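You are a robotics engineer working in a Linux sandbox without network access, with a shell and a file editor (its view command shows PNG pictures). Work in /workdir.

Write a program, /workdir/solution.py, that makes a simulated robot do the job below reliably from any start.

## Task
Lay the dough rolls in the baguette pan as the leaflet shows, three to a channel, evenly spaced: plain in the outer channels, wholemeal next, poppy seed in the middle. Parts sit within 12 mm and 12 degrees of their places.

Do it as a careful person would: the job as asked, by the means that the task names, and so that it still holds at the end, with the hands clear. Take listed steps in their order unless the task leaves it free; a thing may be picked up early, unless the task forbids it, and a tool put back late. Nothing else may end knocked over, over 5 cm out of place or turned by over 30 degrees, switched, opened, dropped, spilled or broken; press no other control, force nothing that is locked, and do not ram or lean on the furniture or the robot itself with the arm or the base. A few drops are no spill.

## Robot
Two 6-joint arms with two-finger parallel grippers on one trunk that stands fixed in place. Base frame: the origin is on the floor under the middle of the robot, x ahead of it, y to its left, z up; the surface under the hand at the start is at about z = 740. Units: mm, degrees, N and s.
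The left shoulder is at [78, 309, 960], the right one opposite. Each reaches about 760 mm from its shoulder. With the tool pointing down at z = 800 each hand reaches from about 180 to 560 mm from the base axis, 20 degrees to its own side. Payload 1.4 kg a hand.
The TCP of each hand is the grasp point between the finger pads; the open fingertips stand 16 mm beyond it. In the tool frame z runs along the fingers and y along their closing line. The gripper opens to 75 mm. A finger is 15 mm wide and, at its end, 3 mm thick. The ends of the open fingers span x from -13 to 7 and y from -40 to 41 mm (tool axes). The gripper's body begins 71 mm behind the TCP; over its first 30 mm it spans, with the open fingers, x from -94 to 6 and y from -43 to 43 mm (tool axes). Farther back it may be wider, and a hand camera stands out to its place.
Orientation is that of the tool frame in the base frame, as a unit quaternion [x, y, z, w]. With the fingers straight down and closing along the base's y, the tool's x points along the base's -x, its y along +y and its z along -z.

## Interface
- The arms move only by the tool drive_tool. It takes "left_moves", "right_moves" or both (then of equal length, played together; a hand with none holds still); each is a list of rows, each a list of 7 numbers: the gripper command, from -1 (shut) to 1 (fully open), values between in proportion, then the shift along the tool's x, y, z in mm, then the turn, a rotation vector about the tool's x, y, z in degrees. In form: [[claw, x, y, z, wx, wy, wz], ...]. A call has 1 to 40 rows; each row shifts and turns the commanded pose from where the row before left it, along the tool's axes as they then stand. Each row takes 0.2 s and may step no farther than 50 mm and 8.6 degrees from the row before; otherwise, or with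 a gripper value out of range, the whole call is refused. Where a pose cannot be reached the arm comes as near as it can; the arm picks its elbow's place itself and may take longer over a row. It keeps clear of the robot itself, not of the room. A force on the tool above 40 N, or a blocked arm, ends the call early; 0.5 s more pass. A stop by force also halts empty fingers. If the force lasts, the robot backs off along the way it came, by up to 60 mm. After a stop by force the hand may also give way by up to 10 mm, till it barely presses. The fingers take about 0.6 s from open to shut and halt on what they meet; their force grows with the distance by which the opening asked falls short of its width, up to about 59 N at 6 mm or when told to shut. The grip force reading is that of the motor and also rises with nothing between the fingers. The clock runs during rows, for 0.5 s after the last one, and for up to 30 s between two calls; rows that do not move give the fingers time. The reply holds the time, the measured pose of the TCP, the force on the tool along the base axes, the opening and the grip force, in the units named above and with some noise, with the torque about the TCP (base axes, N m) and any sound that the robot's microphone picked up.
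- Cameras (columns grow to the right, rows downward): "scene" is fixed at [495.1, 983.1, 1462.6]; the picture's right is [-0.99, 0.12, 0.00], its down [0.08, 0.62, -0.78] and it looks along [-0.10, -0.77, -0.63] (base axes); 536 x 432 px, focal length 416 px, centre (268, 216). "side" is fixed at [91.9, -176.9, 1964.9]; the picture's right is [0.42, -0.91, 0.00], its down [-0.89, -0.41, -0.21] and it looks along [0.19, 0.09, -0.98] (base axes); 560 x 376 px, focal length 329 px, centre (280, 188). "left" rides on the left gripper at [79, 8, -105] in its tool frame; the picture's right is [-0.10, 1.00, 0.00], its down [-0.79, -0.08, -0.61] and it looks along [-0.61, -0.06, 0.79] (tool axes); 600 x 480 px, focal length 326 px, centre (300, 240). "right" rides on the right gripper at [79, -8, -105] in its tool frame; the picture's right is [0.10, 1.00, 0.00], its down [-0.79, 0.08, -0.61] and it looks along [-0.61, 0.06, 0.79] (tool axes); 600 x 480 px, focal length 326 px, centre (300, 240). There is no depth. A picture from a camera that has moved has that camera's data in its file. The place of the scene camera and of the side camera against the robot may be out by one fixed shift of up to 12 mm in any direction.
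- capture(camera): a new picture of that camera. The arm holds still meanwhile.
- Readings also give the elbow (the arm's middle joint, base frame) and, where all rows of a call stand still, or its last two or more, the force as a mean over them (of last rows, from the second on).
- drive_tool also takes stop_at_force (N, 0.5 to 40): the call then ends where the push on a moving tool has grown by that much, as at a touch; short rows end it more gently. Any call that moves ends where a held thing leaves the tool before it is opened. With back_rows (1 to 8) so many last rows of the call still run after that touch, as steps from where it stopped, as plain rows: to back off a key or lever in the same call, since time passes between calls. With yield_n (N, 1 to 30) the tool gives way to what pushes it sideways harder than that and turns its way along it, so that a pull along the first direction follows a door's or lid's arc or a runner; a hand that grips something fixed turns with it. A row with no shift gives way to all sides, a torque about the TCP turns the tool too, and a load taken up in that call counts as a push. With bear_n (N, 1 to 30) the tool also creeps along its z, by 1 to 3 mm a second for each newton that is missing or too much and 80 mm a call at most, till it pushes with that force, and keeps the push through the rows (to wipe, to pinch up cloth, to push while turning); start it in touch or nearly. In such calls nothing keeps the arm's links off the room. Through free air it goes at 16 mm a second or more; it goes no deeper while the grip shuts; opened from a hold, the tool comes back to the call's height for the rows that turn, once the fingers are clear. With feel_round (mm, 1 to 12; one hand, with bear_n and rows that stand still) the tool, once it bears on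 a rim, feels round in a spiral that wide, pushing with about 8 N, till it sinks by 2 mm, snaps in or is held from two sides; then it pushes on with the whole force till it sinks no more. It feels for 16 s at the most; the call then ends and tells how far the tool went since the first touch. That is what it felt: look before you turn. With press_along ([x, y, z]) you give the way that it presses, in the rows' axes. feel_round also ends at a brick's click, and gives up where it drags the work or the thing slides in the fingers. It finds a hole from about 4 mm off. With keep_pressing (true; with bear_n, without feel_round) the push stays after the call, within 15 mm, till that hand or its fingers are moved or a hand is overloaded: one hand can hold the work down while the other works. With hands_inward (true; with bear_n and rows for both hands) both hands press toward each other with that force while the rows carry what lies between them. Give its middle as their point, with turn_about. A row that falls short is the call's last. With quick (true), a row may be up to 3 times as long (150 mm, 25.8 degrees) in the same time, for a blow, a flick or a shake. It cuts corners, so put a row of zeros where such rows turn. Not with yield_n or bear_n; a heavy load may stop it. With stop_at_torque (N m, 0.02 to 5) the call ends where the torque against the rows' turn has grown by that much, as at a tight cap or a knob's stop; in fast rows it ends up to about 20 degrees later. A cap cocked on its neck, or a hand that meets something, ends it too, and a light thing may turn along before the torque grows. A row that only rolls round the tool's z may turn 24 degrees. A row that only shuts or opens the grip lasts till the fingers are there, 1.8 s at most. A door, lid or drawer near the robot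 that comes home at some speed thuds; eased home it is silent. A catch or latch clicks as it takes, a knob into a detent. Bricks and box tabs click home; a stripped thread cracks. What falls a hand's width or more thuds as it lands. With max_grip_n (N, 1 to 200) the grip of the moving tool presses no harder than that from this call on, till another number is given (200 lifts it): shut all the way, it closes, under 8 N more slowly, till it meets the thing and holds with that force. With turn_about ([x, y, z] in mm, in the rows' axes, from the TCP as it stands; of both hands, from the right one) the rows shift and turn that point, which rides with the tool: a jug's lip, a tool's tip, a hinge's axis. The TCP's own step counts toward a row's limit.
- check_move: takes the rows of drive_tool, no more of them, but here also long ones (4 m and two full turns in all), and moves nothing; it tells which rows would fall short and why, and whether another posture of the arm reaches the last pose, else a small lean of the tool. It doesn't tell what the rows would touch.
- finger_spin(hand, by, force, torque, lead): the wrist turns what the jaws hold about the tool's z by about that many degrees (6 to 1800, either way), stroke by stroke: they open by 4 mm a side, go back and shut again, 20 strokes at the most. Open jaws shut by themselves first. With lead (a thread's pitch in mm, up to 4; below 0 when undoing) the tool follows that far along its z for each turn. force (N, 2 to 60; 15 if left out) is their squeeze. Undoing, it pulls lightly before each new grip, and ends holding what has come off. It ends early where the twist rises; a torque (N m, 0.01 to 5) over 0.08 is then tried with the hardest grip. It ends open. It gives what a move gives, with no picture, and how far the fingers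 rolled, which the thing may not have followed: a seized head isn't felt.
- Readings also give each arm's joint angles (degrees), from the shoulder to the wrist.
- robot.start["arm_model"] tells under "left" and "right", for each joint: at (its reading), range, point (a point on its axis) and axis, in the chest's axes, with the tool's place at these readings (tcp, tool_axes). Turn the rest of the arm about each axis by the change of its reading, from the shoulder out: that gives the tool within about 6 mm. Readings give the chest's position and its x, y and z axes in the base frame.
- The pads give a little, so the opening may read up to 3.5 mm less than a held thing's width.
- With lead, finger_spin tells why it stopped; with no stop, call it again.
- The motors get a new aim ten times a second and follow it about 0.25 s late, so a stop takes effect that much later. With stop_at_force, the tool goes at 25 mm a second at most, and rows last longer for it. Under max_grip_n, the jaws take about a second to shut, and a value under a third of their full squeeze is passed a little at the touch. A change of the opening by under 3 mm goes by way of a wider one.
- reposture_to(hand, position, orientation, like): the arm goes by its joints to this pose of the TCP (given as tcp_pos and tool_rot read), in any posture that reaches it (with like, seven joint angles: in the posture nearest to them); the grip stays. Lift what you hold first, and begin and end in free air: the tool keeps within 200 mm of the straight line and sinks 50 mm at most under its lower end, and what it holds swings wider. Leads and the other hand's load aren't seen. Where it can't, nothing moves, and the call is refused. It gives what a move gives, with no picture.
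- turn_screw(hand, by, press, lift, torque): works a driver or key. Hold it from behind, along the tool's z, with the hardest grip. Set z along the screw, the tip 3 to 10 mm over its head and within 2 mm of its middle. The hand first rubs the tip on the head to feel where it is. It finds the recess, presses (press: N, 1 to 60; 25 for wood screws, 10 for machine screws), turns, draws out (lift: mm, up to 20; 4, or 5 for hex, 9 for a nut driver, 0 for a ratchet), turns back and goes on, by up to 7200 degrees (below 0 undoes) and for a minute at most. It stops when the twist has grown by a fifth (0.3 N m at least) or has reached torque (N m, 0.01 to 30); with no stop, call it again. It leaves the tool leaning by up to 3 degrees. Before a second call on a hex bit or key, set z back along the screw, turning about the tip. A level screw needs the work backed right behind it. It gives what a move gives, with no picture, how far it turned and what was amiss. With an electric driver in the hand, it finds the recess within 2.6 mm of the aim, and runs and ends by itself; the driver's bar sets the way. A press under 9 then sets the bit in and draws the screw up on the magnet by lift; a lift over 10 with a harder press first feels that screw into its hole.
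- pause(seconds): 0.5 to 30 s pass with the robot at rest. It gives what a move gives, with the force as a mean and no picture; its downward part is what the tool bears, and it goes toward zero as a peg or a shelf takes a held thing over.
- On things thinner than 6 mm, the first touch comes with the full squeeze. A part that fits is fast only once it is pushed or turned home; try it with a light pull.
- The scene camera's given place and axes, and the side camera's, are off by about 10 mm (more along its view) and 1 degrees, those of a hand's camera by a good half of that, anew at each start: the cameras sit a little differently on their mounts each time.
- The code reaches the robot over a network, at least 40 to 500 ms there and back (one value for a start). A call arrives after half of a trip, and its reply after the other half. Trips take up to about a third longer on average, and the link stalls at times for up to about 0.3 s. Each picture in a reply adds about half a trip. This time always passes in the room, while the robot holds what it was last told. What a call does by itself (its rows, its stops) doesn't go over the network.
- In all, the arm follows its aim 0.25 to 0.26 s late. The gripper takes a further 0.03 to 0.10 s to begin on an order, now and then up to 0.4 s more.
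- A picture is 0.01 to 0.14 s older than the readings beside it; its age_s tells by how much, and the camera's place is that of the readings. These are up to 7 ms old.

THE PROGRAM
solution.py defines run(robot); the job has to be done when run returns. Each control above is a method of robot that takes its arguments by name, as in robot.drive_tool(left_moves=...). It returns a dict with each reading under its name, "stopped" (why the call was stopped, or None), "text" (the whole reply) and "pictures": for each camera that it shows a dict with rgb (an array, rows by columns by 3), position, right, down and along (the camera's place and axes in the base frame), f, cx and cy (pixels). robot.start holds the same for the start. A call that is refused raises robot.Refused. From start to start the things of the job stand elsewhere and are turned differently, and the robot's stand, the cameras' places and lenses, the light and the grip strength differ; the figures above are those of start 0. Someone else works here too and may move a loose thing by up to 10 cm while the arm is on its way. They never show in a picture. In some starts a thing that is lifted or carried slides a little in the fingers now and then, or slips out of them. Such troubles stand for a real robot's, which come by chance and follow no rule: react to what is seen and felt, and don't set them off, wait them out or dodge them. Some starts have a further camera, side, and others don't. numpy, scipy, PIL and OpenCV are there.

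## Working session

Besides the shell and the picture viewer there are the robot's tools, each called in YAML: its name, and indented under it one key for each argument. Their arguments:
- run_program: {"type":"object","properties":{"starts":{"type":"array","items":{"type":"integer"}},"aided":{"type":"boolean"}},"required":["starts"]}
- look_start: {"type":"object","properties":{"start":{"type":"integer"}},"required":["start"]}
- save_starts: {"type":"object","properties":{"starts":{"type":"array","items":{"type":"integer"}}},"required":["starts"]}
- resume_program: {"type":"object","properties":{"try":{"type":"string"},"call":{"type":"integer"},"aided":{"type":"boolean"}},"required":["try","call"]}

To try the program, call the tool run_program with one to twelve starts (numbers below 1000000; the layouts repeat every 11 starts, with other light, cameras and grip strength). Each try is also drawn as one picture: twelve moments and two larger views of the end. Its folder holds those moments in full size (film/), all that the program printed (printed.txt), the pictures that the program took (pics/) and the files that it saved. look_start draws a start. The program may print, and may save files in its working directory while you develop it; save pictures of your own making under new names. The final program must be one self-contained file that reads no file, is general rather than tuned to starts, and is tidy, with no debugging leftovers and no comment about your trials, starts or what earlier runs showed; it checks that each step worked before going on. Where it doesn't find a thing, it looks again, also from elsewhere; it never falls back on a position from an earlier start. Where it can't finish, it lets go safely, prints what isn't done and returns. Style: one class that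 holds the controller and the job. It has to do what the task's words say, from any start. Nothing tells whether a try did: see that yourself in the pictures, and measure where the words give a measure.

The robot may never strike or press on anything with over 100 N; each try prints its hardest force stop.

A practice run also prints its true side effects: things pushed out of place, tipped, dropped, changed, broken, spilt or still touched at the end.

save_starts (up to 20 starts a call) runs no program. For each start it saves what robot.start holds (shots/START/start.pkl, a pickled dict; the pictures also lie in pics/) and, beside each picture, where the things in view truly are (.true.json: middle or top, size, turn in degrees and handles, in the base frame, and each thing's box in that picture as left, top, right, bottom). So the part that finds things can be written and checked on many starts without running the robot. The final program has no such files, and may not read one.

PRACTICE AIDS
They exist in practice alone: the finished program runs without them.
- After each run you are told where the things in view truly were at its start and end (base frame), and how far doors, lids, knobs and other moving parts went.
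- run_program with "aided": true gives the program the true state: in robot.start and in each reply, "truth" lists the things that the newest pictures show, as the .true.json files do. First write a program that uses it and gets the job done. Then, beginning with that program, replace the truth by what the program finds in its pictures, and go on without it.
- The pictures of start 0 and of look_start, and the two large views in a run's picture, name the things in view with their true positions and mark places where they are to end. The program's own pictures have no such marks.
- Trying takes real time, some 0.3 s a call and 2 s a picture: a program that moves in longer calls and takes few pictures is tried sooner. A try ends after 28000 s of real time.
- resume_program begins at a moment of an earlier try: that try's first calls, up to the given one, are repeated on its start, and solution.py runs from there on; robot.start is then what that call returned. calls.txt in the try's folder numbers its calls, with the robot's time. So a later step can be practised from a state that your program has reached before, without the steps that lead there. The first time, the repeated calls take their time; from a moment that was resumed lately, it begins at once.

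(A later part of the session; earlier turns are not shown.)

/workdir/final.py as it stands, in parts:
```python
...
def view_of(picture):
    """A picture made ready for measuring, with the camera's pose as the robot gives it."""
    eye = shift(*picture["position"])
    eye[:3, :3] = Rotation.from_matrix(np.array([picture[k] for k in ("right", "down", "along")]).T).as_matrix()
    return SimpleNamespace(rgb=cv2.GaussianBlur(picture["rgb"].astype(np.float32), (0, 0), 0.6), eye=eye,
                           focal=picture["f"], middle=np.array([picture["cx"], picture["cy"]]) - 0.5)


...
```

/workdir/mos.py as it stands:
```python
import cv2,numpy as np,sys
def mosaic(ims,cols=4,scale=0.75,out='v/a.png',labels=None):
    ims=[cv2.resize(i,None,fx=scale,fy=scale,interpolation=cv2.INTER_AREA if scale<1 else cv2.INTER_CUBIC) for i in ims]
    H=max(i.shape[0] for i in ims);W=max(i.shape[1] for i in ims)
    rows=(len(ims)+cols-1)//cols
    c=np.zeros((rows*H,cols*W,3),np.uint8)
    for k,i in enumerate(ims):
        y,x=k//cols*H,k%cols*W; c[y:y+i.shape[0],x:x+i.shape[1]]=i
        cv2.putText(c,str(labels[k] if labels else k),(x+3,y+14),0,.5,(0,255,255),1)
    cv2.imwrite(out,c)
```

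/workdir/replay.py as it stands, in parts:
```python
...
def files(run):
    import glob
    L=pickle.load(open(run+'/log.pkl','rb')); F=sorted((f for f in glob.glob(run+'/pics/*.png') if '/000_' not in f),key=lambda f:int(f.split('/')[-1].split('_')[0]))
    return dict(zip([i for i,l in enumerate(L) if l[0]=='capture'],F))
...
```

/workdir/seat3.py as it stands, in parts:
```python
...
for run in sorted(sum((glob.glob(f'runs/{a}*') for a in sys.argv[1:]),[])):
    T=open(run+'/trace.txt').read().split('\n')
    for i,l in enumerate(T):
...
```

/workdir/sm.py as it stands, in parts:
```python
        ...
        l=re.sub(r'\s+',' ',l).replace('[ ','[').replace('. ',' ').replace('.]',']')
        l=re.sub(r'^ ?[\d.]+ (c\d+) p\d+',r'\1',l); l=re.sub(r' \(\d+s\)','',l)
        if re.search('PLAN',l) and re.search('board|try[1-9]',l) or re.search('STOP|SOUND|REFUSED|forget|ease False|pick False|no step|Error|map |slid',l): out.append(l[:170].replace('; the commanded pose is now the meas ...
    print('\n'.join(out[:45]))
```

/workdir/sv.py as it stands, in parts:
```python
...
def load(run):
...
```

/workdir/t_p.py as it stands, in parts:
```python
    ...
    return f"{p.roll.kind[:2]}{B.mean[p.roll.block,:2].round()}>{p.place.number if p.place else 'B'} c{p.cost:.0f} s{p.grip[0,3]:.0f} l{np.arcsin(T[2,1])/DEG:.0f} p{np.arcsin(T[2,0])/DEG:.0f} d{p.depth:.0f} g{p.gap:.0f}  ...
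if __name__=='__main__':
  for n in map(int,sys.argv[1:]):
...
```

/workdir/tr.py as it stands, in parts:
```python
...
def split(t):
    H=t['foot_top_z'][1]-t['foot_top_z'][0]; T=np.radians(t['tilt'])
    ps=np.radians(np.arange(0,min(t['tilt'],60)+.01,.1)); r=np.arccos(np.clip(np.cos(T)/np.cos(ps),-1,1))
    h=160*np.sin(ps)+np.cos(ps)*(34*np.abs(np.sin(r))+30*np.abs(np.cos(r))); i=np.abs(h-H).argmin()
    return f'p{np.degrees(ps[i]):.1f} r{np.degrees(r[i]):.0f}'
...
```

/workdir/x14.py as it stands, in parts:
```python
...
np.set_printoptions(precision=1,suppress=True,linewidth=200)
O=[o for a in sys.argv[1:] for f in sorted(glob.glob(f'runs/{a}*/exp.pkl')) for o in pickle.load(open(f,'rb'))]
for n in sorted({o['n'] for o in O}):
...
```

```bash
cd /workdir && cat > ev.py <<'E'
"""ev.py RUN... : compact events"""
import sys,glob,re
pat=sys.argv[-1] if not sys.argv[-1][0].isdigit() else 'PLAN|STUDY|STOP|REFUSED|forget|ease|pick|Error|map |SOUND'
for run in sorted(sum((glob.glob(f'runs/{a}*') for a in sys.argv[1:] if a[0].isdigit()),[])):
    print('==',run); skip=False
    for l in open(run+'/trace.txt'):
        l=re.sub(r'\s+',' ',l).replace('[ ','[').replace('. ',' ').replace('.]',']'); l=re.sub(r'^ ?[\d.]+ (c\d+) p\d+',r'\1',l); l=re.sub(r' \(\d+s\)','',l)
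        if 'PLAN' in l: skip=bool(re.search(r'-> \d+ try0',l)) and 'ALL' not in pat
        if 'STUDY' in l: skip=False
        if re.search(pat,l) and (not skip or re.search('False|forget|STOP|SOUND',l)): print(l[:190].replace('; the commanded pose is now the measured one',''))
E
python3 ev.py 031_start0 031_start5 031_start7 031_start8 031_start1
```

```text
== runs/031_start0
c26 map pan [382.2 -4.3] y0.1 true [380.0, -5.0, 757.0] rolls 15 
c48 STUDY wh[653 -405 767] y129 p0 t0(0.17) |err[-0.9 1.8 1.7] y0 T1 
c51 PLAN right wh[654 -406 766] y129 p0 t0(0.24) |err[-0.1 1.5 1 ] y-0 T1 -> board try0 cost46.4 s4 lean12 pitch-24 depth6.5 gap55 slide0 elbow36 
c59 ease True miss[0.4 0.8 1.8] [650.7 -403.1 776.5] lean12 pitch-23 F[-9.1 1.9 1.7] 
c60 pick True gap 34.2 
c68 ease True miss[-0.5 1 -1.5] [602.7 -446 776.7] lean17 pitch-24 F[-8.3 1.8 1.4] 
c71 STUDY wh[606 -445 766] y87 p0 t0(0.34) |err[0.5 0.9 0.2] y-1 T1 
c73 STUDY wh[606 -445 766] y88 p-0 t0(0.34) |err[0.2 1.1 1.1] y-0 T1 
c75 STUDY wh[606 -445 766] y88 p-0 t0(0.69) |err[0.1 1 0.9] y-0 T1 
c77 PLAN right wh[606 -445 766] y88 p-0 t0(0.95) |err[-0 1.1 0.9] y-0 T1 -> 4 try1 cost1.7 s2 lean-8 pitch8 depth-1.2 gap55 slide0 elbow40 
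c83 ease True miss[-0.2 0.8 -0.6] [603.6 -441.7 782.4] lean-8 pitch8 F[-8.4 1.3 1 ] 
c84 pick True gap 34.1 
c93 ease True miss[0.7 -2.5 0.8] [462.4 -200.3 775.6] lean-8 pitch8 F[3 -1.6 5.7] 
c98 STUDY po[666 514 765] y115 p0 t-0(0.10) |err[1.8 0.2 -0.1] y-0 T1 
c101 PLAN left po[666 514 766] y115 p-0 t0(0.24) |err[1.9 0.2 0.4] y0 T1 -> board try0 cost45.6 s-0 lean-28 pitch-0 depth6.0 gap55 slide5 elbow43 
c109 ease True miss[3.9 0.5 8.5] [665.5 513 783.2] lean-29 pitch-0 F[-8.8 -3.5 4.3] 
c110 pick True gap 33.4 
c118 ease True miss[-0.6 1.9 0.1] [596.3 433.4 781.7] lean-25 pitch1 F[-0.3 0.4 -1.7] 
c121 STUDY po[602 436 765] y94 p-1 t0(0.47) |err[2.1 0.8 0.1] y1 T1 
c123 STUDY po[602 435 765] y93 p-0 t0(0.71) |err[2 0.5 -0.2] y0 T1 
c125 STUDY po[602 436 765] y93 p-0 t0(0.90) |err[1.9 0.6 -0.2] y0 T1 
c127 PLAN left po[602 436 765] y93 p-0 t0(0.98) |err[2 0.6 -0.1] y0 T1 -> 6 try1 cost2.1 s-12 lean8 pitch0 depth-1.2 gap55 slide0 elbow46 
c135 ease True miss[-0.5 1.9 0.7] [599.8 425.2 782.9] lean8 pitch0 F[-0.8 0.3 -1.5] 
c136 pick True gap 33.6 
c143 ease True miss[-0.4 1.5 -1.1] [383.4 196.5 774.5] lean8 pitch1 F[0 0.9 1.1] 
== runs/031_start1
c26 map pan [428.3 88.3] y0.1 true [429.0, 85.0, 757.0] rolls 12 
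c43 STUDY pl[757 397 755] y20 p-1 t-0(0.40) |err[-0.8 6.3 -0 ] y-1 T31 
c45 PLAN left pl[757 397 755] y20 p-2 t-0(0.75) |err[-0.8 6.4 0.5] y-1 T31 -> board try0 cost34.9 s-30 lean-16 pitch-40 depth6.5 gap54 slide0 elbow35 
c53 ease True miss[1.6 2.5 4.7] [729.5 391 765.7] lean-16 pitch-41 F[-5.2 -0.6 -0.3] 
c54 pick True gap 30.5 
c61 ease True miss[-0.3 -1.4 0.3] [618.2 510.2 779.4] lean-11 pitch-39 F[-7.8 -2.7 1.4] 
c64 STUDY pl[626 535 765] y80 p-0 t0(0.90) |err[-4.8 5.6 0.1] y1 T3 
c66 PLAN left pl[626 535 765] y80 p-0 t0(0.99) |err[-4.8 6 0.1] y1 T3 -> 0 try1 cost4.2 s-17 lean-16 pitch-16 depth-1.2 gap55 slide0 elbow37 
c72 ease True miss[0.2 -0.7 1.6] [619.2 518.7 782.8] lean-16 pitch-16 F[-7.3 -3.4 0.6] 
c73 pick True gap 33.4 
c82 ease True miss[2.1 -1.4 1.1] [580.3 257 776 ] lean-16 pitch-16 F[-4.8 -0.5 1.4] 
c111 STUDY wh[726 -355 764] y8 p13 t-0(0.28) |err[0.4 -8.7 -0.6] y-1 T13 
c113 PLAN right wh[726 -355 764] y8 p13 t0(0.77) |err[0.3 -8.7 -0.4] y-1 T13 -> board try0 cost32.4 s-43 lean-12 pitch-34 depth6.5 gap52 slide0 elbow34 
c120 ease True miss[0.2 -0.5 1.6] [686.1 -359.7 781.2] lean-12 pitch-34 F[-6.1 0.2 1.2] 
c121 pick True gap 31.5 
c129 ease True miss[-0 -1.5 -0.9] [589.1 -393.1 773.6] lean-9 pitch-48 F[-0.8 -0.9 2.5] 
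c132 forget wh[610 -354 765] y61 p0 t0(0.94) |err[1 -6.7 -0.1] y-1 T1 
c134 PLAN right wh[609 -354 765] y61 p-0 t0(0.99) |err[0.2 -7.3 0.1] y-1 T1 -> 4 try1 cost4.3 s-19 lean-0 pitch24 depth-1.2 gap55 slide0 elbow44 
c142 ease True miss[-1.2 -2.7 -1.2] [599.1 -373.7 779.6] lean-0 pitch24 F[-8.6 3 0.3] 
c143 pick True gap 32.6 
 STOP call 144 stopped in row 8 (right hand): the held thing left the tool 
c146 forget wh[14 0 22] y0 p-24 t180(0.97) |err[-259.7 361 -743.2] y87 T1 
c148 STUDY wh[595 -383 765] y56 p0 t-0(0.26) |err[0.2 -6.8 -0.3] y-1 T1 
c150 STUDY wh[595 -383 766] y56 p-0 t0(0.72) |err[0.1 -7.1 0.3] y-1 T1 
c152 STUDY wh[595 -383 766] y56 p-0 t0(0.82) |err[0 -7.2 0.4] y-1 T1 
c154 STUDY wh[595 -383 766] y56 p-0 t0(0.86) |err[0 -7.2 0.4] y-1 T1 
c156 PLAN right wh[595 -383 766] y56 p-0 t0(0.98) |err[0.1 -7.2 0.4] y-1 T1 -> 4 try2 cost3.9 s-0 lean-12 pitch-0 depth0.3 gap55 slide0 elbow36 
c162 ease True miss[0.2 1.3 -0.7] [592.4 -380.1 780.4] lean-12 pitch-0 F[-7.6 0.9 1.4] 
c163 pick True gap 31.1 
c172 ease True miss[0.7 3.1 1.1] [504.9 -93.8 776.7] lean-13 pitch-1 F[-6.4 -2.5 1 ] 
c177 STUDY po[748 606 761] y18 p10 t-0(0.66) |err[-5.1 9.6 0.3] y1 T12 
c180 STUDY po[748 606 761] y18 p10 t0(0.73) |err[-5 9.8 0.3] y1 T12 
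c182 STUDY po[751 607 761] y18 p9 t-0(0.29) |err[-2 10.9 1.1] y1 T12 
c184 STUDY po[750 605 762] y18 p9 t0(0.48) |err[-2.6 9.5 1.2] y1 T12 
c186 STUDY po[750 604 762] y18 p9 t-0(0.56) |err[-4 7.1 1.9] y1 T12 
== runs/031_start10
c26 map pan [428.3 -55.1] y0.1 true [430.0, -55.0, 757.0] rolls 13 
c44 STUDY wh[716 407 759] y94 p-6 t0(0.10) |err[46.6 -14.2 -5.9] y10 T1 
c47 forget wh[717 406 759] y95 p-6 t0(0.10) |err[47.7 -14.6 -6.4] y11 T1 
c70 STUDY wh[769 438 754] y101 p2 t-0(0.35) |err[2.4 -1.5 -0.7] y1 T31 
c117 STUDY wh[670 420 766] y84 p-0 t-0(0.35) |err[1.3 -1.3 0.4] y0 T1 
c120 PLAN left wh[670 420 766] y84 p-0 t0(0.59) |err[1.2 -1.3 0.5] y0 T1 -> board try0 cost28.3 s0 lean24 pitch0 depth6.5 gap55 slide4 elbow39 
c128 ease True miss[2.4 1.7 5.7] [668.8 421.7 780.1] lean25 pitch1 F[0.4 0.8 7.8] 
c129 pick True gap 33.9 
c136 ease True miss[-1.4 -0.1 -0.3] [535.9 361.9 778.4] lean20 pitch0 F[-3.2 0.4 1.1] 
c139 PLAN left wh[770 437 754] y101 p2 t76(0.44) |err[2.7 -1.8 -0.7] y1 T31 -> board try0 cost67.8 s-49 lean-56 pitch-2 depth5.4 gap49 slide9 elbow36 
c141 forget wh[770 437 754] y101 p2 t76(0.44) |err[2.6 -1.7 -0.7] y1 T31 
c141 pick False gap 49.0 
c143 STUDY wh[766 442 754] y104 p-0 t0(0.25) |err[-0.7 2.6 -0.5] y4 T31 
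c145 PLAN left wh[767 440 754] y104 p-1 t0(0.27) |err[0.4 1.3 -0.3] y4 T31 -> board try1 cost65.8 s22 lean-52 pitch-6 depth0.8 gap54 slide8 elbow34 
 STOP call 151 stopped in row 4 (left hand): the force on the tool passed its limit at 40 N (the readings are from after the stop) 
c153 ease False miss[-2.4 -3.1 17.7] [752.7 458.1 776.9] lean-54 pitch-3 F[-0.2 0.2 0.6] 
c155 pick False gap 54.4 
c155 PLAN left wh[772 443 751] y103 p2 t68(0.58) |err[4.6 3.8 -3.9] y3 T31 -> board try2 cost74.6 s-48 lean-56 pitch2 depth-0.8 gap49 slide9 elbow34 
c163 ease True miss[5.8 0.2 10.5] [774.1 394.2 772.4] lean-58 pitch3 F[-9.9 -1.6 8.4] 
c164 pick True gap 26.0 
c173 ease True miss[1.5 0.1 2.3] [629 311 775.9] lean-46 pitch-8 F[-1.3 -0.6 3.5] 
c176 STUDY wh[541 361 766] y89 p-0 t0(0.79) |err[2.1 -1.7 0.5] y0 T3 
c178 STUDY wh[541 361 766] y89 p-0 t0(0.70) |err[2.1 -1.6 0.6] y0 T3 
c180 STUDY wh[541 361 766] y89 p-0 t0(0.63) |err[2.1 -1.6 0.5] y0 T3 
c182 PLAN left wh[541 361 766] y89 p-0 t0(0.97) |err[2.1 -1.6 0.5] y0 T3 -> 3 try1 cost1.6 s-2 lean-0 pitch8 depth-1.2 gap55 slide0 elbow60 
c186 forget wh[541 361 766] y89 p-0 t-0(0.97) |err[26.3 -20.6 0.5] y-1 T1 
c188 pick False gap 54.8 
c190 PLAN left wh[517 380 765] y90 p0 t0(0.99) |err[2.4 -1.9 0.1] y-0 T1 -> 3 try2 cost1.6 s-14 lean0 pitch8 depth-1.2 gap55 slide0 elbow72 
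c196 ease True miss[0.3 -1.6 0.3] [517.6 364.3 783 ] lean-0 pitch8 F[0.1 -0.8 2 ] 
c197 pick True gap 31.9 
c206 ease True miss[1 4.5 -0.1] [508 155 775.7] lean-0 pitch8 F[-2 1.4 2.8] 
c211 PLAN left wh[629 359 766] y91 p0 t-0(0.99) |err[2.7 -2.6 0.3] y-1 T1 -> 5 try3 cost7.3 s5 lean16 pitch-16 depth-1.2 gap55 slide0 elbow46 
c217 ease True miss[-0.8 0.9 0.7] [623.1 364.9 782.2] lean16 pitch-16 F[-6.3 -1.1 1.1] 
c218 pick True gap 31.1 
c227 ease True miss[-0.5 2.4 -1.9] [502.2 -44.2 772.4] lean16 pitch-12 F[-7.2 6.2 2.2] 
c232 STUDY po[766 239 758] y158 p-7 t-0(0.15) |err[3 -3.8 1.8] y-1 T26 
c234 PLAN left po[766 238 755] y159 p-5 t0(0.21) |err[3 -4.9 -1 ] y0 T26 -> tow try0 cost20.8 s68 lean28 pitch-36 depth6.5 gap44 slide0 elbow57 
c240 ease True miss[0.7 0.2 1.2] [702.1 260.9 769.9] lean28 pitch-36 F[-7.9 1.3 1.2] 
c241 pick True gap 27.4 
c245 STUDY po[680 243 758] y162 p-7 t0(0.34) |err[0.6 -1.2 0.3] y-0 T41 
c247 PLAN left po[680 243 758] y162 p-7 t0(0.60) |err[1.2 -1.3 0.2] y-0 T41 -> board try1 cost24.9 s18 lean-0 pitch-33 depth6.5 gap55 slide0 elbow37 
c255 ease True miss[1.6 2.6 3.5] [665.6 250.3 770.7] lean-0 pitch-33 F[-10.4 1.2 3.5] 
c256 pick True gap 32.3 
c265 ease True miss[0.1 -5.4 1.5] [526.7 338.4 778.9] lean-1 pitch-40 F[0.6 -2 5.9] 
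c268 STUDY po[530 356 765] y-90 p1 t0(0.45) |err[1.2 1.5 -2.1] y-0 T66 
c270 STUDY po[530 355 767] y-90 p0 t0(0.92) |err[0.6 -0.3 -0.7] y-0 T66 
c272 STUDY po[529 355 766] y-90 p-0 t0(0.87) |err[0.2 -0.4 -0.8] y-0 T66 
c274 STUDY po[529 355 766] y-90 p0 t-68(0.57) |err[0.2 -0.4 -0.8] y-0 T66 
c276 PLAN left po[529 355 766] y-90 p-0 t-68(0.99) |err[0.1 -0.4 -0.8] y-0 T66 -> board try2 cost24.2 s-12 lean-4 pitch-0 depth6.5 gap55 slide0 elbow57 
c283 ease True miss[0.1 1.2 0.4] [529.8 367.6 776.4] lean-4 pitch-0 F[-0.6 0.5 1.2] 
c284 pick True gap 31.2 
c293 ease True miss[1.4 -2.8 1.5] [545.7 366.2 775.9] lean60 pitch-3 F[0.8 -1.3 3.3] 
c296 STUDY po[574 368 769] y-59 p1 t-0(0.82) |err[-2.8 -1.5 2.8] y2 T75 
c298 STUDY po[577 369 768] y-61 p-0 t-0(0.65) |err[0 -0.1 1.1] y-0 T75 
c300 STUDY po[580 371 767] y-59 p1 t-64(0.46) |err[2.7 2.3 0.5] y2 T75 
c302 STUDY po[580 371 767] y-59 p1 t100(0.52) |err[2.6 2.1 0.5] y2 T75 
c304 forget po[579 371 768] y-59 p2 t100(0.52) |err[2.3 1.9 1.2] y2 T75 
c304 STUDY po[577 367 767] y118 p0 t83(0.25) |err[-0.3 -2 0 ] y-1 T75 
c306 PLAN left po[577 367 767] y118 p0 t72(0.87) |err[-0.4 -1.6 0.1] y-1 T75 -> board try3 cost35.7 s1 lean-4 pitch8 depth6.5 gap55 slide0 elbow61 
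c312 ease True miss[-0 0.7 1.4] [575.5 368.9 777.7] lean-4 pitch8 F[-7.2 -1.6 1 ] 
c313 pick True gap 29.9 
c322 ease True miss[1.9 2.3 0.7] [526.2 367.1 777.6] lean-29 pitch7 F[0.5 1.4 2.4] 
c325 STUDY po[536 365 766] y89 p-0 t56(0.74) |err[0 -0.2 -1.6] y0 T66 
c327 PLAN left po[533 366 769] y90 p-0 t68(0.83) |err[-2.7 0.7 1.4] y1 T66 -> board try4 cost24.5 s11 lean-4 pitch8 depth6.5 gap55 slide0 elbow55 
c335 ease True miss[1.6 -1.3 1.4] [537.5 374.3 777.6] lean-4 pitch8 F[0.5 -0.2 -1.4] 
c336 pick True gap 31.0 
c345 ease True miss[1 -3 1] [534.6 368.6 776.1] lean53 pitch3 F[-2.4 -0.8 2.8] 
c348 PLAN left po[556 359 767] y89 p0 t0(0.82) |err[-3.9 -0.3 -0 ] y-1 T66 -> 6 try5 cost2.4 s-2 lean8 pitch8 depth-1.2 gap55 slide0 elbow70 
c350 forget po[558 359 766] y89 p0 t0(0.82) |err[-2.1 -0.1 -0.9] y-1 T66 
c350 pick False gap 55.0 
c350 STUDY po[558 356 765] y90 p-0 t0(0.97) |err[-2.3 -2.5 -2.5] y0 T66 
c352 PLAN left po[558 357 765] y90 p-0 t0(0.69) |err[-2.5 -2.1 -2.5] y-0 T66 -> 6 try6 cost2.6 s14 lean-4 pitch8 depth-1.2 gap55 slide0 elbow45 
c358 ease True miss[-0.3 -0.1 -0.3] [556 371.3 781.6] lean-4 pitch8 F[-1.5 0.3 1.9] 
c359 pick True gap 28.8 
c368 ease True miss[1.6 0.9 1.2] [520.3 376.1 781.7] lean-32 pitch8 F[-1.7 0.2 2 ] 
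c371 PLAN left po[538 363 765] y90 p-1 t48(0.59) |err[-1.5 0.4 -2 ] y2 T66 -> board try7 cost22.4 s-1 lean0 pitch-9 depth6.5 gap55 slide0 elbow58 
c379 ease True miss[0.5 -2.4 -0 ] [537.8 359.5 776.2] lean-0 pitch-8 F[-0.8 -1 1.8] 
c380 pick True gap 30.9 
c389 ease True miss[2.5 0.6 3.5] [537.3 358.8 778.7] lean-49 pitch-5 F[0.2 0.6 4.6] 
c392 PLAN left po[543 362 765] y89 p0 t0(0.64) |err[-15.8 -2.9 -2.2] y2 T66 -> 6 try8 cost1.9 s2 lean-4 pitch8 depth-1.2 gap55 slide0 elbow55 
c394 forget po[544 362 765] y89 p-0 t0(0.64) |err[-15.2 -2.7 -2.5] y2 T66 
c394 pick False gap 54.8 
c394 STUDY po[557 369 765] y88 p-0 t78(0.97) |err[-1.8 3.9 -2.1] y1 T66 
c396 STUDY po[772 -457 755] y119 p1 t-0(0.40) |err[-2.3 -0.3 1.2] y1 T143 
c399 PLAN right po[772 -457 754] y119 p1 t0(0.42) |err[-2.1 -0.3 1 ] y1 T143 -> board try0 cost54.4 s11 lean36 pitch-38 depth1.7 gap47 slide4 elbow37 
c407 ease True miss[6.8 -0.1 6.3] [769.7 -449.5 766.7] lean38 pitch-38 F[5.1 0.7 4.8] 
c408 pick True gap 31.7 
c429 ease True miss[2.2 0.7 1.8] [552.5 -488.6 777.9] lean35 pitch-35 F[-5.6 1.2 2.9] 
c432 PLAN right po[559 -496 766] y91 p-0 t-0(0.94) |err[-0.6 3.2 0.3] y1 T143 -> 7 try1 cost1.4 s14 lean4 pitch-8 depth-1.2 gap55 slide0 elbow44 
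c440 ease False miss[3.3 -0.5 9.7] [561.7 -484.4 791.8] lean5 pitch-9 F[-3.2 2.1 -1.2] 
c442 pick False gap 55.1 
c442 PLAN right po[560 -499 765] y90 p1 t0(0.95) |err[-0.4 0.4 -0.1] y0 T143 -> 7 try2 cost1.4 s2 lean4 pitch-9 depth-1.2 gap55 slide0 elbow41 
c450 ease True miss[0.6 2 -0.9] [559 -494 781.4] lean4 pitch-9 F[3.8 -1.6 -1.4] 
c451 pick True gap 32.7 
c458 ease True miss[0.1 0.4 -0.8] [426.4 -240.8 774.7] lean4 pitch-6 F[-0.4 0.5 2.2] 
== runs/031_start5
c26 map pan [380.8 -4.8] y-0.0 true [380.0, -5.0, 757.0] rolls 16 
c26 STUDY wh[736 439 755] y103 p0 t-0(0.25) |err[-5.6 -0.8 0.1] y6 T31 
c29 STUDY wh[636 -413 767] y118 p-1 t-0(0.17) |err[0.1 1.8 1.3] y1 T1 
c32 PLAN right wh[636 -414 766] y118 p-0 t0(0.40) |err[0.3 1.5 0.8] y1 T1 -> board try0 cost37.4 s15 lean12 pitch-15 depth6.5 gap55 slide0 elbow34 
c40 ease True miss[0.9 1.8 2.2] [629.1 -400 777 ] lean12 pitch-15 F[-3.1 1 2.1] 
c41 pick True gap 30.9 
c49 ease True miss[0.7 2.7 0.8] [597.6 -420.9 779.4] lean8 pitch-15 F[4.6 -0.9 -2.1] 
c52 STUDY wh[597 -436 766] y89 p1 t0(0.53) |err[1.6 1.2 0.3] y-0 T1 
c54 STUDY wh[597 -436 766] y89 p-0 t-0(0.89) |err[1.6 1.3 0.4] y-0 T1 
c56 PLAN right wh[597 -436 766] y89 p-0 t0(0.97) |err[1.5 1.3 0.4] y-0 T1 -> 4 try1 cost1.9 s2 lean8 pitch-8 depth-1.2 gap55 slide0 elbow37 
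c64 ease True miss[3.4 1.4 6.6] [597.5 -432 789.3] lean9 pitch-8 F[7.2 -2.4 -0.3] 
c65 pick True gap 25.0 
 STOP call 68 stopped in row 5 (right hand): the held thing left the tool 
c70 forget wh[0 1 27] y-0 p6 t-171(0.72) |err[-220.9 -423.8 -738.2] y85 T1 
c72 STUDY wh[554 -425 763] y98 p-1 t-112(0.43) |err[3.8 -4.3 -4.1] y1 T66 
c74 STUDY wh[554 -424 764] y98 p0 t-68(0.68) |err[3.8 -3.2 -3.7] y1 T66 
c76 STUDY wh[553 -421 767] y98 p-0 t-68(0.75) |err[3 0 0] y1 T66 
c78 STUDY wh[553 -421 767] y97 p0 t-68(0.90) |err[3 0.2 -0 ] y0 T66 
c80 PLAN right wh[553 -421 767] y97 p0 t-68(0.97) |err[2.9 0.2 -0.1] y0 T66 -> board try2 cost31.5 s-48 lean16 pitch-0 depth6.5 gap41 slide0 elbow61 
c88 ease True miss[-0.6 -2.4 0.6] [556 -471 777.1] lean16 pitch-0 F[5.1 -3.6 -0.5] 
c89 pick True gap 25.7 
c98 ease True miss[0.3 -2.5 1.8] [593.5 -393.7 775 ] lean-48 pitch2 F[0.5 -0.1 3.3] 
c101 STUDY wh[600 -443 765] y-90 p-1 t0(0.82) |err[3.2 1.9 -0.2] y-1 T1 
c103 STUDY wh[600 -443 765] y-90 p-1 t180(0.83) |err[3.1 1.7 -0.1] y-1 T1 
c105 STUDY wh[600 -444 765] y-89 p-1 t0(0.62) |err[3.1 1.5 -0 ] y-0 T1 
c107 STUDY wh[599 -444 766] y-89 p0 t180(0.74) |err[1.8 1 1.1] y-0 T1 
c109 PLAN right wh[598 -445 767] y-88 p0 t180(0.99) |err[1.2 0.3 1.2] y1 T1 -> board try3 cost60.9 s-12 lean20 pitch0 depth6.5 gap55 slide1 elbow62 
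c111 forget wh[598 -445 767] y-88 p0 t-180(0.99) |err[42.2 0.4 1.2] y1 T1 
c111 pick False gap 59.6 
c111 STUDY wh[558 -444 766] y91 p0 t0(0.44) |err[1.5 0.9 0.7] y-0 T1 
c113 PLAN right wh[557 -444 766] y91 p0 t0(0.89) |err[1.5 0.8 0.6] y-0 T1 -> 4 try4 cost3.8 s14 lean0 pitch8 depth0.3 gap47 slide0 elbow54 
c121 ease True miss[0.8 1.3 -0.8] [558.2 -428.6 780.6] lean-0 pitch8 F[-4.6 0.4 0.5] 
c122 pick True gap 32.6 
c131 ease True miss[0.1 -3.1 0.2] [459.8 -214.8 773.9] lean0 pitch8 F[-5.7 -1.5 2.5] 
c136 STUDY po[649 506 765] y88 p1 t-0(0.19) |err[-1.5 -1 0.1] y0 T1 
c139 STUDY wh[742 441 753] y98 p3 t24(0.37) |err[0 1.1 -1.9] y1 T31 
c141 STUDY wh[742 441 753] y98 p3 t24(0.42) |err[0 1.1 -1.9] y1 T31 
c143 STUDY wh[742 441 753] y98 p3 t24(0.72) |err[-0.1 1.2 -1.9] y1 T31 
c145 STUDY wh[742 441 753] y98 p3 t24(0.99) |err[-0.1 1.1 -1.9] y1 T31 
c147 STUDY po[650 507 765] y88 p0 t-0(0.26) |err[-0.8 -0.5 -0.5] y0 T1 
c149 STUDY po[650 507 765] y88 p0 t-0(0.69) |err[-0.7 -0.4 -0.5] y0 T1 
c151 STUDY po[650 507 765] y88 p0 t-0(0.81) |err[-0.6 -0.5 -0.4] y0 T1 
c153 STUDY po[650 506 765] y88 p0 t-0(0.85) |err[-0.6 -0.5 -0.3] y0 T1 
c178 PLAN left wh[743 440 752] y95 p5 t32(1.00) |err[1.4 -0.4 -2.8] y-2 T31 -> tow try0 cost20.4 s-38 lean-44 pitch-0 depth4.9 gap52 slide7 elbow42 
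c184 ease True miss[0.4 0.8 7.8] [738.5 404.2 772.1] lean-44 pitch0 F[-13.9 -2.5 5.8] 
c185 pick True gap 28.2 
c189 forget wh[676 426 759] y97 p-5 t32(0.52) |err[-27.6 5.7 5.5] y9 T143 
c189 STUDY wh[703 420 754] y88 p2 t0(0.40) |err[-1.2 -0.1 0.5] y-0 T143 
c191 PLAN left wh[703 421 754] y88 p2 t0(0.45) |err[-1.1 0.6 0.3] y0 T143 -> tow try1 cost10.3 s-16 lean-28 pitch-20 depth5.4 gap55 slide5 elbow36 
c199 ease True miss[-1.3 -5.7 7.4] [696.3 399 770.1] lean-27 pitch-19 F[0.9 -1.5 9.5] 
c200 pick True gap 33.1 
c204 STUDY wh[634 410 770] y86 p1 t0(0.55) |err[2.9 -1.4 5.1] y0 T143 
c206 STUDY wh[635 411 767] y87 p1 t0(0.86) |err[3.7 0.4 2 ] y1 T143 
c208 PLAN left wh[635 411 767] y87 p1 t0(0.94) |err[3.5 0.5 2 ] y1 T143 -> 3 try2 cost3.1 s-2 lean12 pitch7 depth-1.2 gap55 slide0 elbow39 
c216 ease True miss[-0.8 -0.8 -0.7] [630.2 408.8 783.3] lean12 pitch7 F[9.3 -0.2 -1.5] 
c217 pick True gap 33.8 
c226 ease True miss[-0.4 3.6 0.3] [459.9 192.8 775.9] lean12 pitch8 F[-6 1.7 2.1] 
== runs/031_start7
c26 map pan [376.9 93.6] y0.1 true [380.0, 95.0, 757.0] rolls 13 
c68 STUDY pl[746 -333 754] y84 p-0 t-144(0.66) |err[-0.9 -0.9 1.1] y-1 T143 
c71 forget pl[746 -333 754] y84 p-0 t-144(0.66) |err[-0.5 -0.7 0.9] y-1 T143 
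c94 STUDY po[697 537 754] y86 p1 t0(0.40) |err[-1.7 -1.3 -0.5] y0 T21 
c97 PLAN left po[697 537 754] y86 p1 t0(0.57) |err[-1.7 -0.9 -0.8] y0 T21 -> board try0 cost78.2 s-45 lean-24 pitch-28 depth-1.5 gap44 slide7 elbow25 
c102 ease False miss[-6.9 -7.6 13 ] [682.1 487.7 781.2] lean-24 pitch-27 F[-3.7 -1.7 1.2] 
c104 pick False gap 45.0 
c104 STUDY po[699 539 753] y85 p2 t-0(0.63) |err[-0.3 1.4 -1.6] y-1 T21 
c106 PLAN left po[698 538 754] y85 p3 t0(0.59) |err[-1 -0.3 -0.4] y-1 T21 -> board try1 cost76.1 s-43 lean24 pitch19 depth-0.6 gap44 slide7 elbow24 
c111 ease False miss[-7.4 -10.2 11.5] [683.3 488.2 778.4] lean24 pitch19 F[-8.9 -2.1 2.1] 
c113 pick False gap 45.5 
c113 STUDY po[700 540 751] y86 p2 t0(0.53) |err[0.9 2.2 -3.1] y0 T21 
c115 PLAN left po[698 541 754] y85 p3 t28(0.81) |err[-1.2 2.8 -0.8] y-1 T21 -> board try2 cost80.5 s-48 lean28 pitch-3 depth0.6 gap49 slide9 elbow24 
c123 ease True miss[5.1 3.7 8.5] [692.2 497.1 778.1] lean30 pitch-2 F[-5 -2.3 3.1] 
c127 pick False gap 49.0 
c127 STUDY po[698 540 754] y85 p3 t28(0.81) |err[-16.3 -2.1 0.3] y-14 T3 
c129 forget po[699 539 754] y84 p3 t28(0.81) |err[-15.2 -2.7 0.3] y-15 T3 
c129 PLAN left po[716 542 755] y100 p-0 t0(0.35) |err[1.8 -0.1 1.3] y1 T3 -> board try3 cost56.5 s-12 lean40 pitch0 depth4.0 gap55 slide7 elbow38 
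c137 ease True miss[5.8 0.5 6.7] [715.2 529.4 770.6] lean42 pitch0 F[-3.6 -0.5 6.4] 
c138 pick True gap 29.8 
c147 ease True miss[0.3 1.8 1.9] [624.6 557 777 ] lean37 pitch-5 F[-6.1 -1.5 2.8] 
c150 STUDY po[634 566 766] y94 p-0 t0(0.45) |err[0.7 -3 0.2] y1 T1 
c152 STUDY po[634 568 766] y94 p0 t0(0.67) |err[0.7 -1.1 0.6] y1 T1 
c154 PLAN left po[634 568 766] y94 p0 t0(0.91) |err[0.7 -1 0.7] y1 T1 -> 6 try4 cost7.9 s10 lean24 pitch7 depth0.3 gap55 slide0 elbow48 
c162 ease True miss[-0.8 0.2 -2 ] [626.1 578.3 778.3] lean24 pitch7 F[-7.3 -2.7 3 ] 
c163 pick True gap 30.7 
c170 ease True miss[-0.6 0.3 -1.7] [382.4 275.4 771.3] lean23 pitch6 F[0.7 0.5 1.2] 
c175 STUDY pl[533 281 759] y89 p-1 t-0(0.97) |err[-2.1 -0.4 -0.2] y0 T2 
c180 PLAN right pl[746 -332 754] y84 p-0 t-144(0.72) |err[-1.4 0.1 0.8] y-1 T143 -> board try0 cost49.8 s0 lean40 pitch0 depth3.5 gap55 slide7 elbow40 
c188 ease True miss[4.4 0.6 6.5] [741.1 -330.7 770.6] lean41 pitch1 F[1.1 0.4 6.5] 
c189 pick True gap 28.7 
c198 ease True miss[2.7 -1.1 2.6] [544.4 -355.3 782.9] lean-36 pitch-1 F[0.7 -1.2 3 ] 
c201 forget pl[554 -354 765] y-88 p-0 t-68(0.35) |err[19.9 -1 -0.1] y1 T1 
c201 STUDY pl[533 -354 766] y91 p-0 t0(0.42) |err[-0.7 -1 1 ] y-0 T1 
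c203 STUDY pl[533 -354 766] y91 p-0 t-0(0.42) |err[-0.8 -1 1.1] y-0 T1 
c205 STUDY pl[533 -354 766] y91 p-0 t0(0.46) |err[-0.8 -1 1 ] y-0 T1 
c207 STUDY pl[533 -354 766] y91 p0 t0(0.46) |err[-0.9 -0.9 1 ] y-0 T1 
c209 STUDY pl[533 -354 766] y91 p0 t-0(0.48) |err[-0.8 -0.9 1 ] y-0 T1 
c211 forget pl[533 -354 766] y91 p0 t-0(0.48) |err[-0.8 -0.9 0.9] y-0 T1 
c215 PLAN right pl[533 -354 766] y91 p-0 t0(0.43) |err[-1 -1.1 1 ] y-0 T1 -> board try1 cost30.7 s1 lean4 pitch-8 depth6.5 gap55 slide0 elbow75 
c223 ease True miss[0.2 2.4 -0.9] [532.7 -350.2 774.6] lean4 pitch-8 F[-5.1 1.5 0.7] 
c224 pick True gap 33.2 
c232 ease True miss[-0.7 2.3 -1.5] [549.2 -345.9 773.9] lean7 pitch-8 F[0.6 0.1 1.8] 
c235 STUDY pl[550 -349 766] y92 p1 t-0(0.60) |err[-1.6 -1.1 0.5] y0 T1 
c237 forget pl[550 -349 766] y92 p0 t-0(0.60) |err[-1.7 -1.2 0.6] y0 T1 
c239 STUDY pl[550 -349 766] y92 p0 t0(0.44) |err[-1.8 -1.1 1 ] y0 T1 
c241 STUDY pl[550 -349 766] y92 p0 t-0(0.44) |err[-1.9 -0.7 1.1] y0 T1 
c243 forget pl[550 -349 766] y92 p0 t0(0.44) |err[-1.8 -0.7 1.1] y0 T1 
c245 STUDY pl[550 -349 766] y92 p1 t-0(0.38) |err[-1.7 -0.8 1.1] y0 T1 
c247 STUDY pl[550 -349 766] y92 p0 t0(0.59) |err[-1.8 -0.8 1.1] y0 T1 
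c249 PLAN right pl[550 -349 766] y92 p0 t0(0.84) |err[-1.9 -0.9 1 ] y0 T1 -> board try2 cost14.8 s-1 lean0 pitch-8 depth6.5 gap55 slide0 elbow60 
c257 ease True miss[-2.6 -1.5 -3.2] [547.9 -352 772.3] lean1 pitch-8 F[6.5 -0.6 -0.8] 
c258 pick True gap 33.2 
c269 ease True miss[-2.7 2 0 ] [548.1 -347.3 771.9] lean4 pitch-8 F[4.1 1.4 -0.4] 
c272 PLAN right pl[548 -350 766] y-88 p-1 t0(0.93) |err[-1.3 -0 0.5] y0 T3 -> 1 try3 cost1.8 s-2 lean4 pitch9 depth-1.2 gap55 slide0 elbow53 
c280 ease True miss[-1.6 2.3 -4.4] [547.2 -345.2 778.5] lean4 pitch9 F[-0.5 0.8 0.6] 
c281 pick True gap 32.1 
c290 ease True miss[1.2 -2.1 0.9] [535 -102.7 774.9] lean4 pitch9 F[4.3 0.9 -2.2] 
== runs/031_start8
c26 map pan [428.1 95.4] y-0.2 true [430.0, 95.0, 757.0] rolls 14 
c60 STUDY wh[771 476 750] y105 p4 t44(0.64) |err[7.7 5.2 -4.3] y-1 T31 
c62 STUDY wh[616 -444 765] y91 p-0 t-0(0.21) |err[-2.4 2.3 -0.1] y-0 T1 
c65 PLAN right wh[616 -444 765] y91 p-0 t-0(0.28) |err[-1.6 2.3 0.1] y-0 T1 -> board try0 cost39.3 s-12 lean-12 pitch-0 depth6.5 gap55 slide0 elbow39 
c71 ease True miss[-0.2 -0.1 -0.6] [614.6 -456.5 773.9] lean-12 pitch0 F[-6.1 3.2 2.2] 
c72 pick True gap 31.8 
c79 ease True miss[-0.3 1.5 -1.1] [450.1 -354.9 774.1] lean-8 pitch-1 F[0.6 0.2 1 ] 
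c82 STUDY wh[450 -367 766] y-93 p-0 t0(0.62) |err[-1.2 0.8 0.4] y-0 T1 
c84 PLAN right wh[450 -367 765] y-93 p-0 t0(0.94) |err[-1.3 0.6 -0.1] y-0 T1 -> 4 try1 cost2.1 s5 lean0 pitch16 depth-1.2 gap55 slide0 elbow89 
c90 ease True miss[0.1 -1.9 -0.1] [449.5 -373.9 781.7] lean0 pitch15 F[0.1 -0.9 1.2] 
c91 pick True gap 32.6 
c99 ease True miss[1.6 -0.6 0.7] [507.9 -100.1 776.4] lean0 pitch14 F[-6.7 -1.8 1.6] 
c113 ease False miss[3.3 -2.4 7.5] [685.7 481.9 786.9] lean29 pitch14 F[-0.4 0 -0.5] 
c115 pick False gap 52.0 
c115 PLAN left po[692 525 765] y88 p-0 t0(0.99) |err[2.5 -0.2 -0.2] y0 T1 -> 6 try1 cost18.6 s-24 lean32 pitch0 depth-1.2 gap54 slide1 elbow38 
c117 forget wh[769 474 752] y106 p3 t44(1.00) |err[5.6 3.1 -2.6] y0 T31 
c123 ease True miss[3.8 1.2 3.1] [685.5 502.2 782.7] lean33 pitch1 F[0.3 0.5 2.4] 
c124 pick True gap 31.7 
c133 ease True miss[1.2 -3.2 -0.8] [621.8 499.7 781 ] lean29 pitch1 F[7.9 1.9 0.5] 
c136 PLAN left po[619 524 765] y117 p-0 t0(0.98) |err[1.6 -0.5 -0.1] y-1 T1 -> 6 try2 cost4.5 s-10 lean-20 pitch7 depth-1.2 gap55 slide0 elbow42 
c143 ease True miss[0.6 0.3 -0.5] [618.7 513.1 780.7] lean-20 pitch7 F[4.2 3 -1.2] 
c144 pick True gap 34.4 
c153 ease True miss[2.2 1.2 -0.7] [427.2 277.3 774.8] lean-17 pitch9 F[4.5 0.6 -3.2] 
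c158 PLAN left wh[766 470 755] y107 p2 t-156(0.98) |err[3.3 -0.8 0.2] y1 T31 -> board try0 cost73.5 s-20 lean52 pitch-12 depth2.0 gap46 slide5 elbow30 
c166 ease False miss[6.8 2.7 10.3] [771.7 451.4 773.1] lean54 pitch-14 F[5.2 1.6 -2.3] 
c168 pick False gap 46.1 
c168 STUDY po[701 -422 764] y105 p0 t0(0.28) |err[-1 1.4 -1.8] y-0 T1 
c171 PLAN right po[701 -422 764] y105 p-0 t0(0.36) |err[-1 1.3 -1.5] y-0 T1 -> board try0 cost43.4 s41 lean-20 pitch22 depth4.2 gap52 slide4 elbow35 
c179 ease True miss[6.1 2.2 6.7] [692.9 -381.1 780.8] lean-22 pitch23 F[7.8 1 0.4] 
c180 pick True gap 29.6 
c188 ease True miss[-0.3 1.3 0.7] [445.2 -334.7 787.6] lean-17 pitch13 F[-3.2 -0.1 1.2] 
c191 STUDY po[447 -371 765] y87 p1 t0(0.51) |err[-0.6 3.7 -0 ] y-0 T1 
c193 STUDY po[447 -373 765] y87 p1 t-0(0.79) |err[-0.6 2.2 0.1] y-0 T1 
c195 STUDY po[447 -373 765] y87 p0 t-0(0.79) |err[-0.6 1.7 0.1] y-0 T1 
c197 STUDY po[447 -374 766] y87 p0 t0(0.79) |err[-0.6 1.3 0.2] y-0 T1 
c199 STUDY po[447 -374 765] y87 p0 t0(0.85) |err[-0.6 1.2 0.2] y-0 T1 
c201 PLAN right po[447 -374 766] y87 p0 t0(0.85) |err[-0.6 1.1 0.2] y-0 T1 -> board try1 cost15.6 s0 lean-4 pitch-0 depth6.5 gap55 slide0 elbow90 
c207 ease True miss[0 1.2 1.2] [448.1 -372.7 776.2] lean-4 pitch-0 F[0.1 -0.3 1.9] 
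c208 pick True gap 32.4 
c215 ease True miss[-0.5 1.3 -0.4] [448.9 -366.2 777.3] lean0 pitch-0 F[-4.1 1.2 0.7] 
c218 STUDY po[451 -367 766] y86 p0 t-0(0.89) |err[-0.4 1.5 0.4] y0 T1 
c220 STUDY po[451 -368 765] y86 p0 t-0(0.90) |err[-0.4 1.2 0.2] y0 T1 
c222 STUDY po[451 -368 766] y86 p0 t-0(0.92) |err[-0.4 1.2 0.2] y0 T1 
c224 PLAN right po[451 -368 766] y86 p0 t0(0.92) |err[-0.4 1.3 0.2] y0 T1 -> 7 try2 cost2.6 s0 lean0 pitch-0 depth-1.2 gap55 slide0 elbow95 
c230 ease True miss[-0.3 -0.3 1.4] [450.3 -367.9 784.1] lean0 pitch-0 F[-0.8 -0.1 1.7] 
c231 pick True gap 33.1 
c238 ease True miss[0.8 0.1 0.8] [429.6 -97.2 777.9] lean0 pitch-1 F[0.9 0.2 2.6] 
c243 STUDY wh[777 473 754] y110 p7 t-160(1.00) |err[7.3 0.6 -0.2] y-5 T31 
c246 STUDY wh[776 475 754] y112 p5 t44(0.52) |err[5.6 3.4 -0.7] y-3 T31 
c248 STUDY wh[775 474 755] y114 p4 t48(0.92) |err[4.5 2.1 0.2] y-1 T31 
c250 STUDY wh[774 474 755] y114 p3 t40(0.82) |err[4 1.7 0.4] y-1 T31 
```

```bash
cd /workdir && sed 's/  */ /g' runs/031_start5/trace.txt | grep -E " c(19[0-9]|20[0-9]|21[0-7]) " | cut -c1-170 | grep -v "ease\|gap"; sed 's/  */ /g' runs/031_start10/trace.txt | grep -E "back T" | grep -E " c(2[6-9][0-9]|3[0-9][0-9]|4[0-3][0-9]) " | cut -c1-100; ls runs/031_start5/pics | head -5; cat lk.py | head -20; cat off.py; cat snap.py
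```

```text
 380.1 c191 p63 look l n16 [fi95 pl100* wh100 wh97 pa88 bo100] pl[570. 449. 766.] y93 p-0 t0(1.00) |err[-1.3 0.9 0.4] y0 T1
 380.1 c191 p63 studied from -21 r360 found 0.97 share 1.00 -> 0:0.45 144:0.25 -72:0.07 | err[-1.1 0.6 0.3] y0 T143
 385.5 c193 p64 look l n16 [fi91 wh100* pl100 bo57] wh[703. 421. 754.] y88 p1 t0(0.48) |err[-1.2 0.5 0.3] y-0 T143
 387.4 c195 p65 look l n16 [fi95 wh100* pl100 bo55] wh[703. 421. 754.] y88 p2 t-0(0.50) |err[-1.3 0.5 0.3] y-0 T143
 401.0 c202 p65 back T143 at [631.0, 411.0, 764.0] tool [623. 389.1 782.3] F[ 0.7 0.3 -3.5]
 403.0 c204 p66 look l n16 [fi88 wh100 wh66* pl100 bo16] wh[634. 410. 770.] y86 p1 t0(0.55) |err[ 2.9 -1.4 5.1] y0 T143
 403.0 c204 p66 STUDY wh[634. 410. 770.] y86 p1 t0(0.55) |err[ 2.9 -1.4 5.1] y0 T143 (0s)
 407.0 c206 p67 look l n16 [fi88 pl95* wh82 bo10] pl[568. 449. 766.] y93 p-0 t0(1.00) |err[4.4 1.8 0.4] y0 T3
 407.0 c206 p67 studied from -61 r213 found 0.82 share 1.00 -> 0:0.86 152:0.09 -28:0.02 | err[3.7 0.4 2. ] y1 T143
 407.0 c206 p67 STUDY wh[635. 411. 767.] y87 p1 t0(0.86) |err[3.7 0.4 2. ] y1 T143 (3s)
 412.2 c208 p68 look l n16 [fi88 pl71* wh94 pa0 bo47] pl[568. 449. 766.] y93 p-0 t0(1.00) |err[4.4 1.7 0.4] y0 T3
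 412.2 c208 p68 studied from -54 r227 found 0.94 share 1.00 -> 0:0.94 156:0.04 | err[3.5 0.5 2. ] y1 T143
 416.4 c210 p69 look l n16 [fi22 pl75 wh98* wh80 po33 pa50 bo42] wh[635. 411. 767.] y86 p1 t0(0.94) |err[3.7 0.5 1.9] y0 T143
 418.5 c212 p70 look l n16 [fi86 pl88 wh100* wh53? po50 pa33 bo27] wh[635. 411. 767.] y86 p1 t-0(0.94) |err[3.7 0.5 1.9] y0 T143
 550.5 c266 p79 back T62 at [530.0, 355.0, 768.0] tool [526. 340.9 778.5] F[-0.1 -0.6 -2.7]
 600.3 c294 p88 back T75 at [577.0, 369.0, 767.0] tool [546.5 366.8 780.6] F[ 3.3 0.1 -1.2]
 658.6 c323 p98 back T66 at [536.0, 365.0, 768.0] tool [527. 366.2 778.2] F[ 0.8 0.7 -1.7]
 700.5 c346 p104 back T66 at [560.0, 359.0, 768.0] tool [536.1 368.9 780.7] F[ 1.9 -0.6 -2.5]
 747.5 c369 p111 back T47 at [533.0, 364.0, 770.0] tool [519.6 375.6 782. ] F[ 0.5 0.1 -2. ]
 781.9 c390 p116 back T66 at [559.0, 365.0, 768.0] tool [537.9 358.6 782.9] F[ 1.7 1.4 -2.4]
 859.6 c430 p127 back T143 at [560.0, -499.0, 764.0] tool [ 553. -487.9 779.2] F[-0.8 -0.6 -2.3]
000_left.json
000_left.png
000_right.json
000_right.png
000_scene.json
"""restores the state before a look and repeats the look with the present code"""
exec(open('off.py').read())
from replay import files
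import copy
class Looks:
    def __init__(s,run):
        s.run=run; run='runs/'+run; s.L=pickle.load(open(run+'/log.pkl','rb')); s.S=pickle.load(open(run+'/snaps.pkl','rb')); s.F=files(run)
        s.base=Baker(SimpleNamespace(start=s.L[0][2]))
    def restore(s,c):
        st,search=copy.deepcopy(s.S[c]); B=copy.copy(s.base); B.__dict__.update(st); B.rng=np.random.default_rng(0)
        for h in SIDES: B.arms[h].open_view=s.base.arms[h].open_view
        for r in B.rolls+B.lost:
            for k,v in dict(restings=0,strikes=0).items(): r.__dict__.setdefault(k,v)
        h=s.L[c][1]['camera']; B.reply=[l[2] for l in s.L[:c] if 'left_tcp_pos' in l[2]][-1]
        B.snap=lambda hand:B.view_from(h,dict(s.L[c][2]['pictures'][h],rgb=cv2.imread(s.F[c])[...,::-1].copy()))
        B.robot=SimpleNamespace(pause=lambda **k:B.reply)
        return B,h,search
    def truth(s,c,B,roll):
        pose=B.pose_of(roll)
        for h,a in B.arms.items():
import pickle,sys,time,glob,os
os.environ['OMP_NUM_THREADS']=os.environ['OPENBLAS_NUM_THREADS']='1'
exec(''.join(open(f'src/{f}.py').read() for f in open('src/order').read().split()))
from mos import mosaic
np.set_printoptions(precision=1,suppress=True,linewidth=190)
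def shots(run):
    L=pickle.load(open(run+'/log.pkl','rb')); B=Baker(SimpleNamespace(start=L[0][2])); out=[]; note=None
    for n,k,r in L:
        if 'left_tcp_pos' in r: B.reply=r
        if n=='note': note=k
        if n=='capture' and k['camera'] in SIDES:
            v=B.view_from(k['camera'],r['pictures'][k['camera']]); v.note=note; v.reply=B.reply; out.append(v)
    return B,out
def draw(v,sights,K=1):
    im=np.clip((v.rgb[...,::-1]/255)**.75*270,0,255).astype(np.uint8); im=cv2.resize(im,None,fx=K,fy=K).copy()
    for s in sights:
        for p,ok in zip(s.pixels[:,2],s.found): cv2.circle(im,tuple(np.round((p+.5)*K-.5).astype(int).tolist()),1,(0,255,0) if ok else (0,0,255),-1)
    return im
def kind_of(t): return [k for k in KINDS if k in t['name']][0]
def axis_of(t):
    return np.array(t['centre'],float)-[0,0,1.7*np.cos(t['tilt']*DEG)]
def show(B,v,K=1):
    S=B.sight(v,[v.fingers,*B.things()])
    for s in S:
        m,st=nearest_edges(edge_scores(v,s.thing.kind,s.pixels,s.normals,7),1.5); s.found=(np.abs(m)<1.5)&(st>.45)
    return draw(v,S,K)
from replay import *
exec(open('snapfn.py').read())
run='runs/'+sys.argv[1]; G={}; exec(compile(open(run+'/solution.py').read(),'sol','exec'),G); look=G['Baker'].look; S={}
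def spy(B,hand,search=False):
    S[len(B.robot.log)]=(_snapshot(B),search); return look(B,hand,search)
G['Baker'].look=spy; G['Baker'].run=lambda B:(B.survey() and (B.make_room(),B.fill_pan()))
try: G['run'](Replay(run))
except Done: pass
pickle.dump(S,open(run+'/snaps.pkl','wb')); print(run,len(S))
```

```bash
cd /workdir && cat > crop.py <<'E'
"""crop.py RUN x y CALL... : crops round the true roll nearest x,y"""
exec(open('off.py').read())
from replay import files
def crops(run,x,y,calls):
    run='runs/'+run; L=pickle.load(open(run+'/log.pkl','rb')); F=files(run); out=[]
    for c in calls:
        n,k,r=L[c]; assert n=='capture',(c,n); p=dict(r['pictures'][k['camera']],rgb=cv2.imread(F[c])[...,::-1].copy()); v=view_of(p)
        t=min((t for t in r['truth'] if 'roll' in t['name']),key=lambda t:np.hypot(t['centre'][0]-x,t['centre'][1]-y))
        l,tp,rr,b=t['box']; cx,cy=(l+rr)/2,(tp+b)/2; h=max(rr-l,b-tp)*.6+5
        M=np.array([[250/h,0,250-cx*250/h],[0,250/h,250-cy*250/h]]); im=cv2.warpAffine(p['rgb'][...,::-1],M,(500,500),flags=cv2.INTER_CUBIC)
        cv2.putText(im,f"c{c} T{t['tilt']}",(5,20),0,.7,(0,0,255),2); out.append(im)
    return out
if __name__=='__main__':
    out=[]
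    for a in ' '.join(sys.argv[1:]).split(','):
        a=a.split(); out+=crops(a[0],float(a[1]),float(a[2]),map(int,a[3:]))
    out+=[out[0]*0]*(-len(out)%4); cv2.imwrite('crop.png',np.vstack([np.hstack(out[i:i+4]) for i in range(0,len(out),4)]))
E
python3 crop.py 031_start5 631 411 206 208 210 212, 031_start10 560 -499 432 434 436 442, 031_start10 530 355 270 272 274 276
```

```text
Traceback (most recent call last):
  File "/workdir/crop.py", line 16, in <module>
    a=a.split(); out+=crops(a[0],float(a[1]),float(a[2]),map(int,a[3:]))
                      ~~~~~^^^^^^^^^^^^^^^^^^^^^^^^^^^^^^^^^^^^^^^^^^^^^
  File "/workdir/crop.py", line 9, in crops
    l,tp,rr,b=t['box']; cx,cy=(l+rr)/2,(tp+b)/2; h=max(rr-l,b-tp)*.6+5
              ~^^^^^^^
KeyError: 'box'
```

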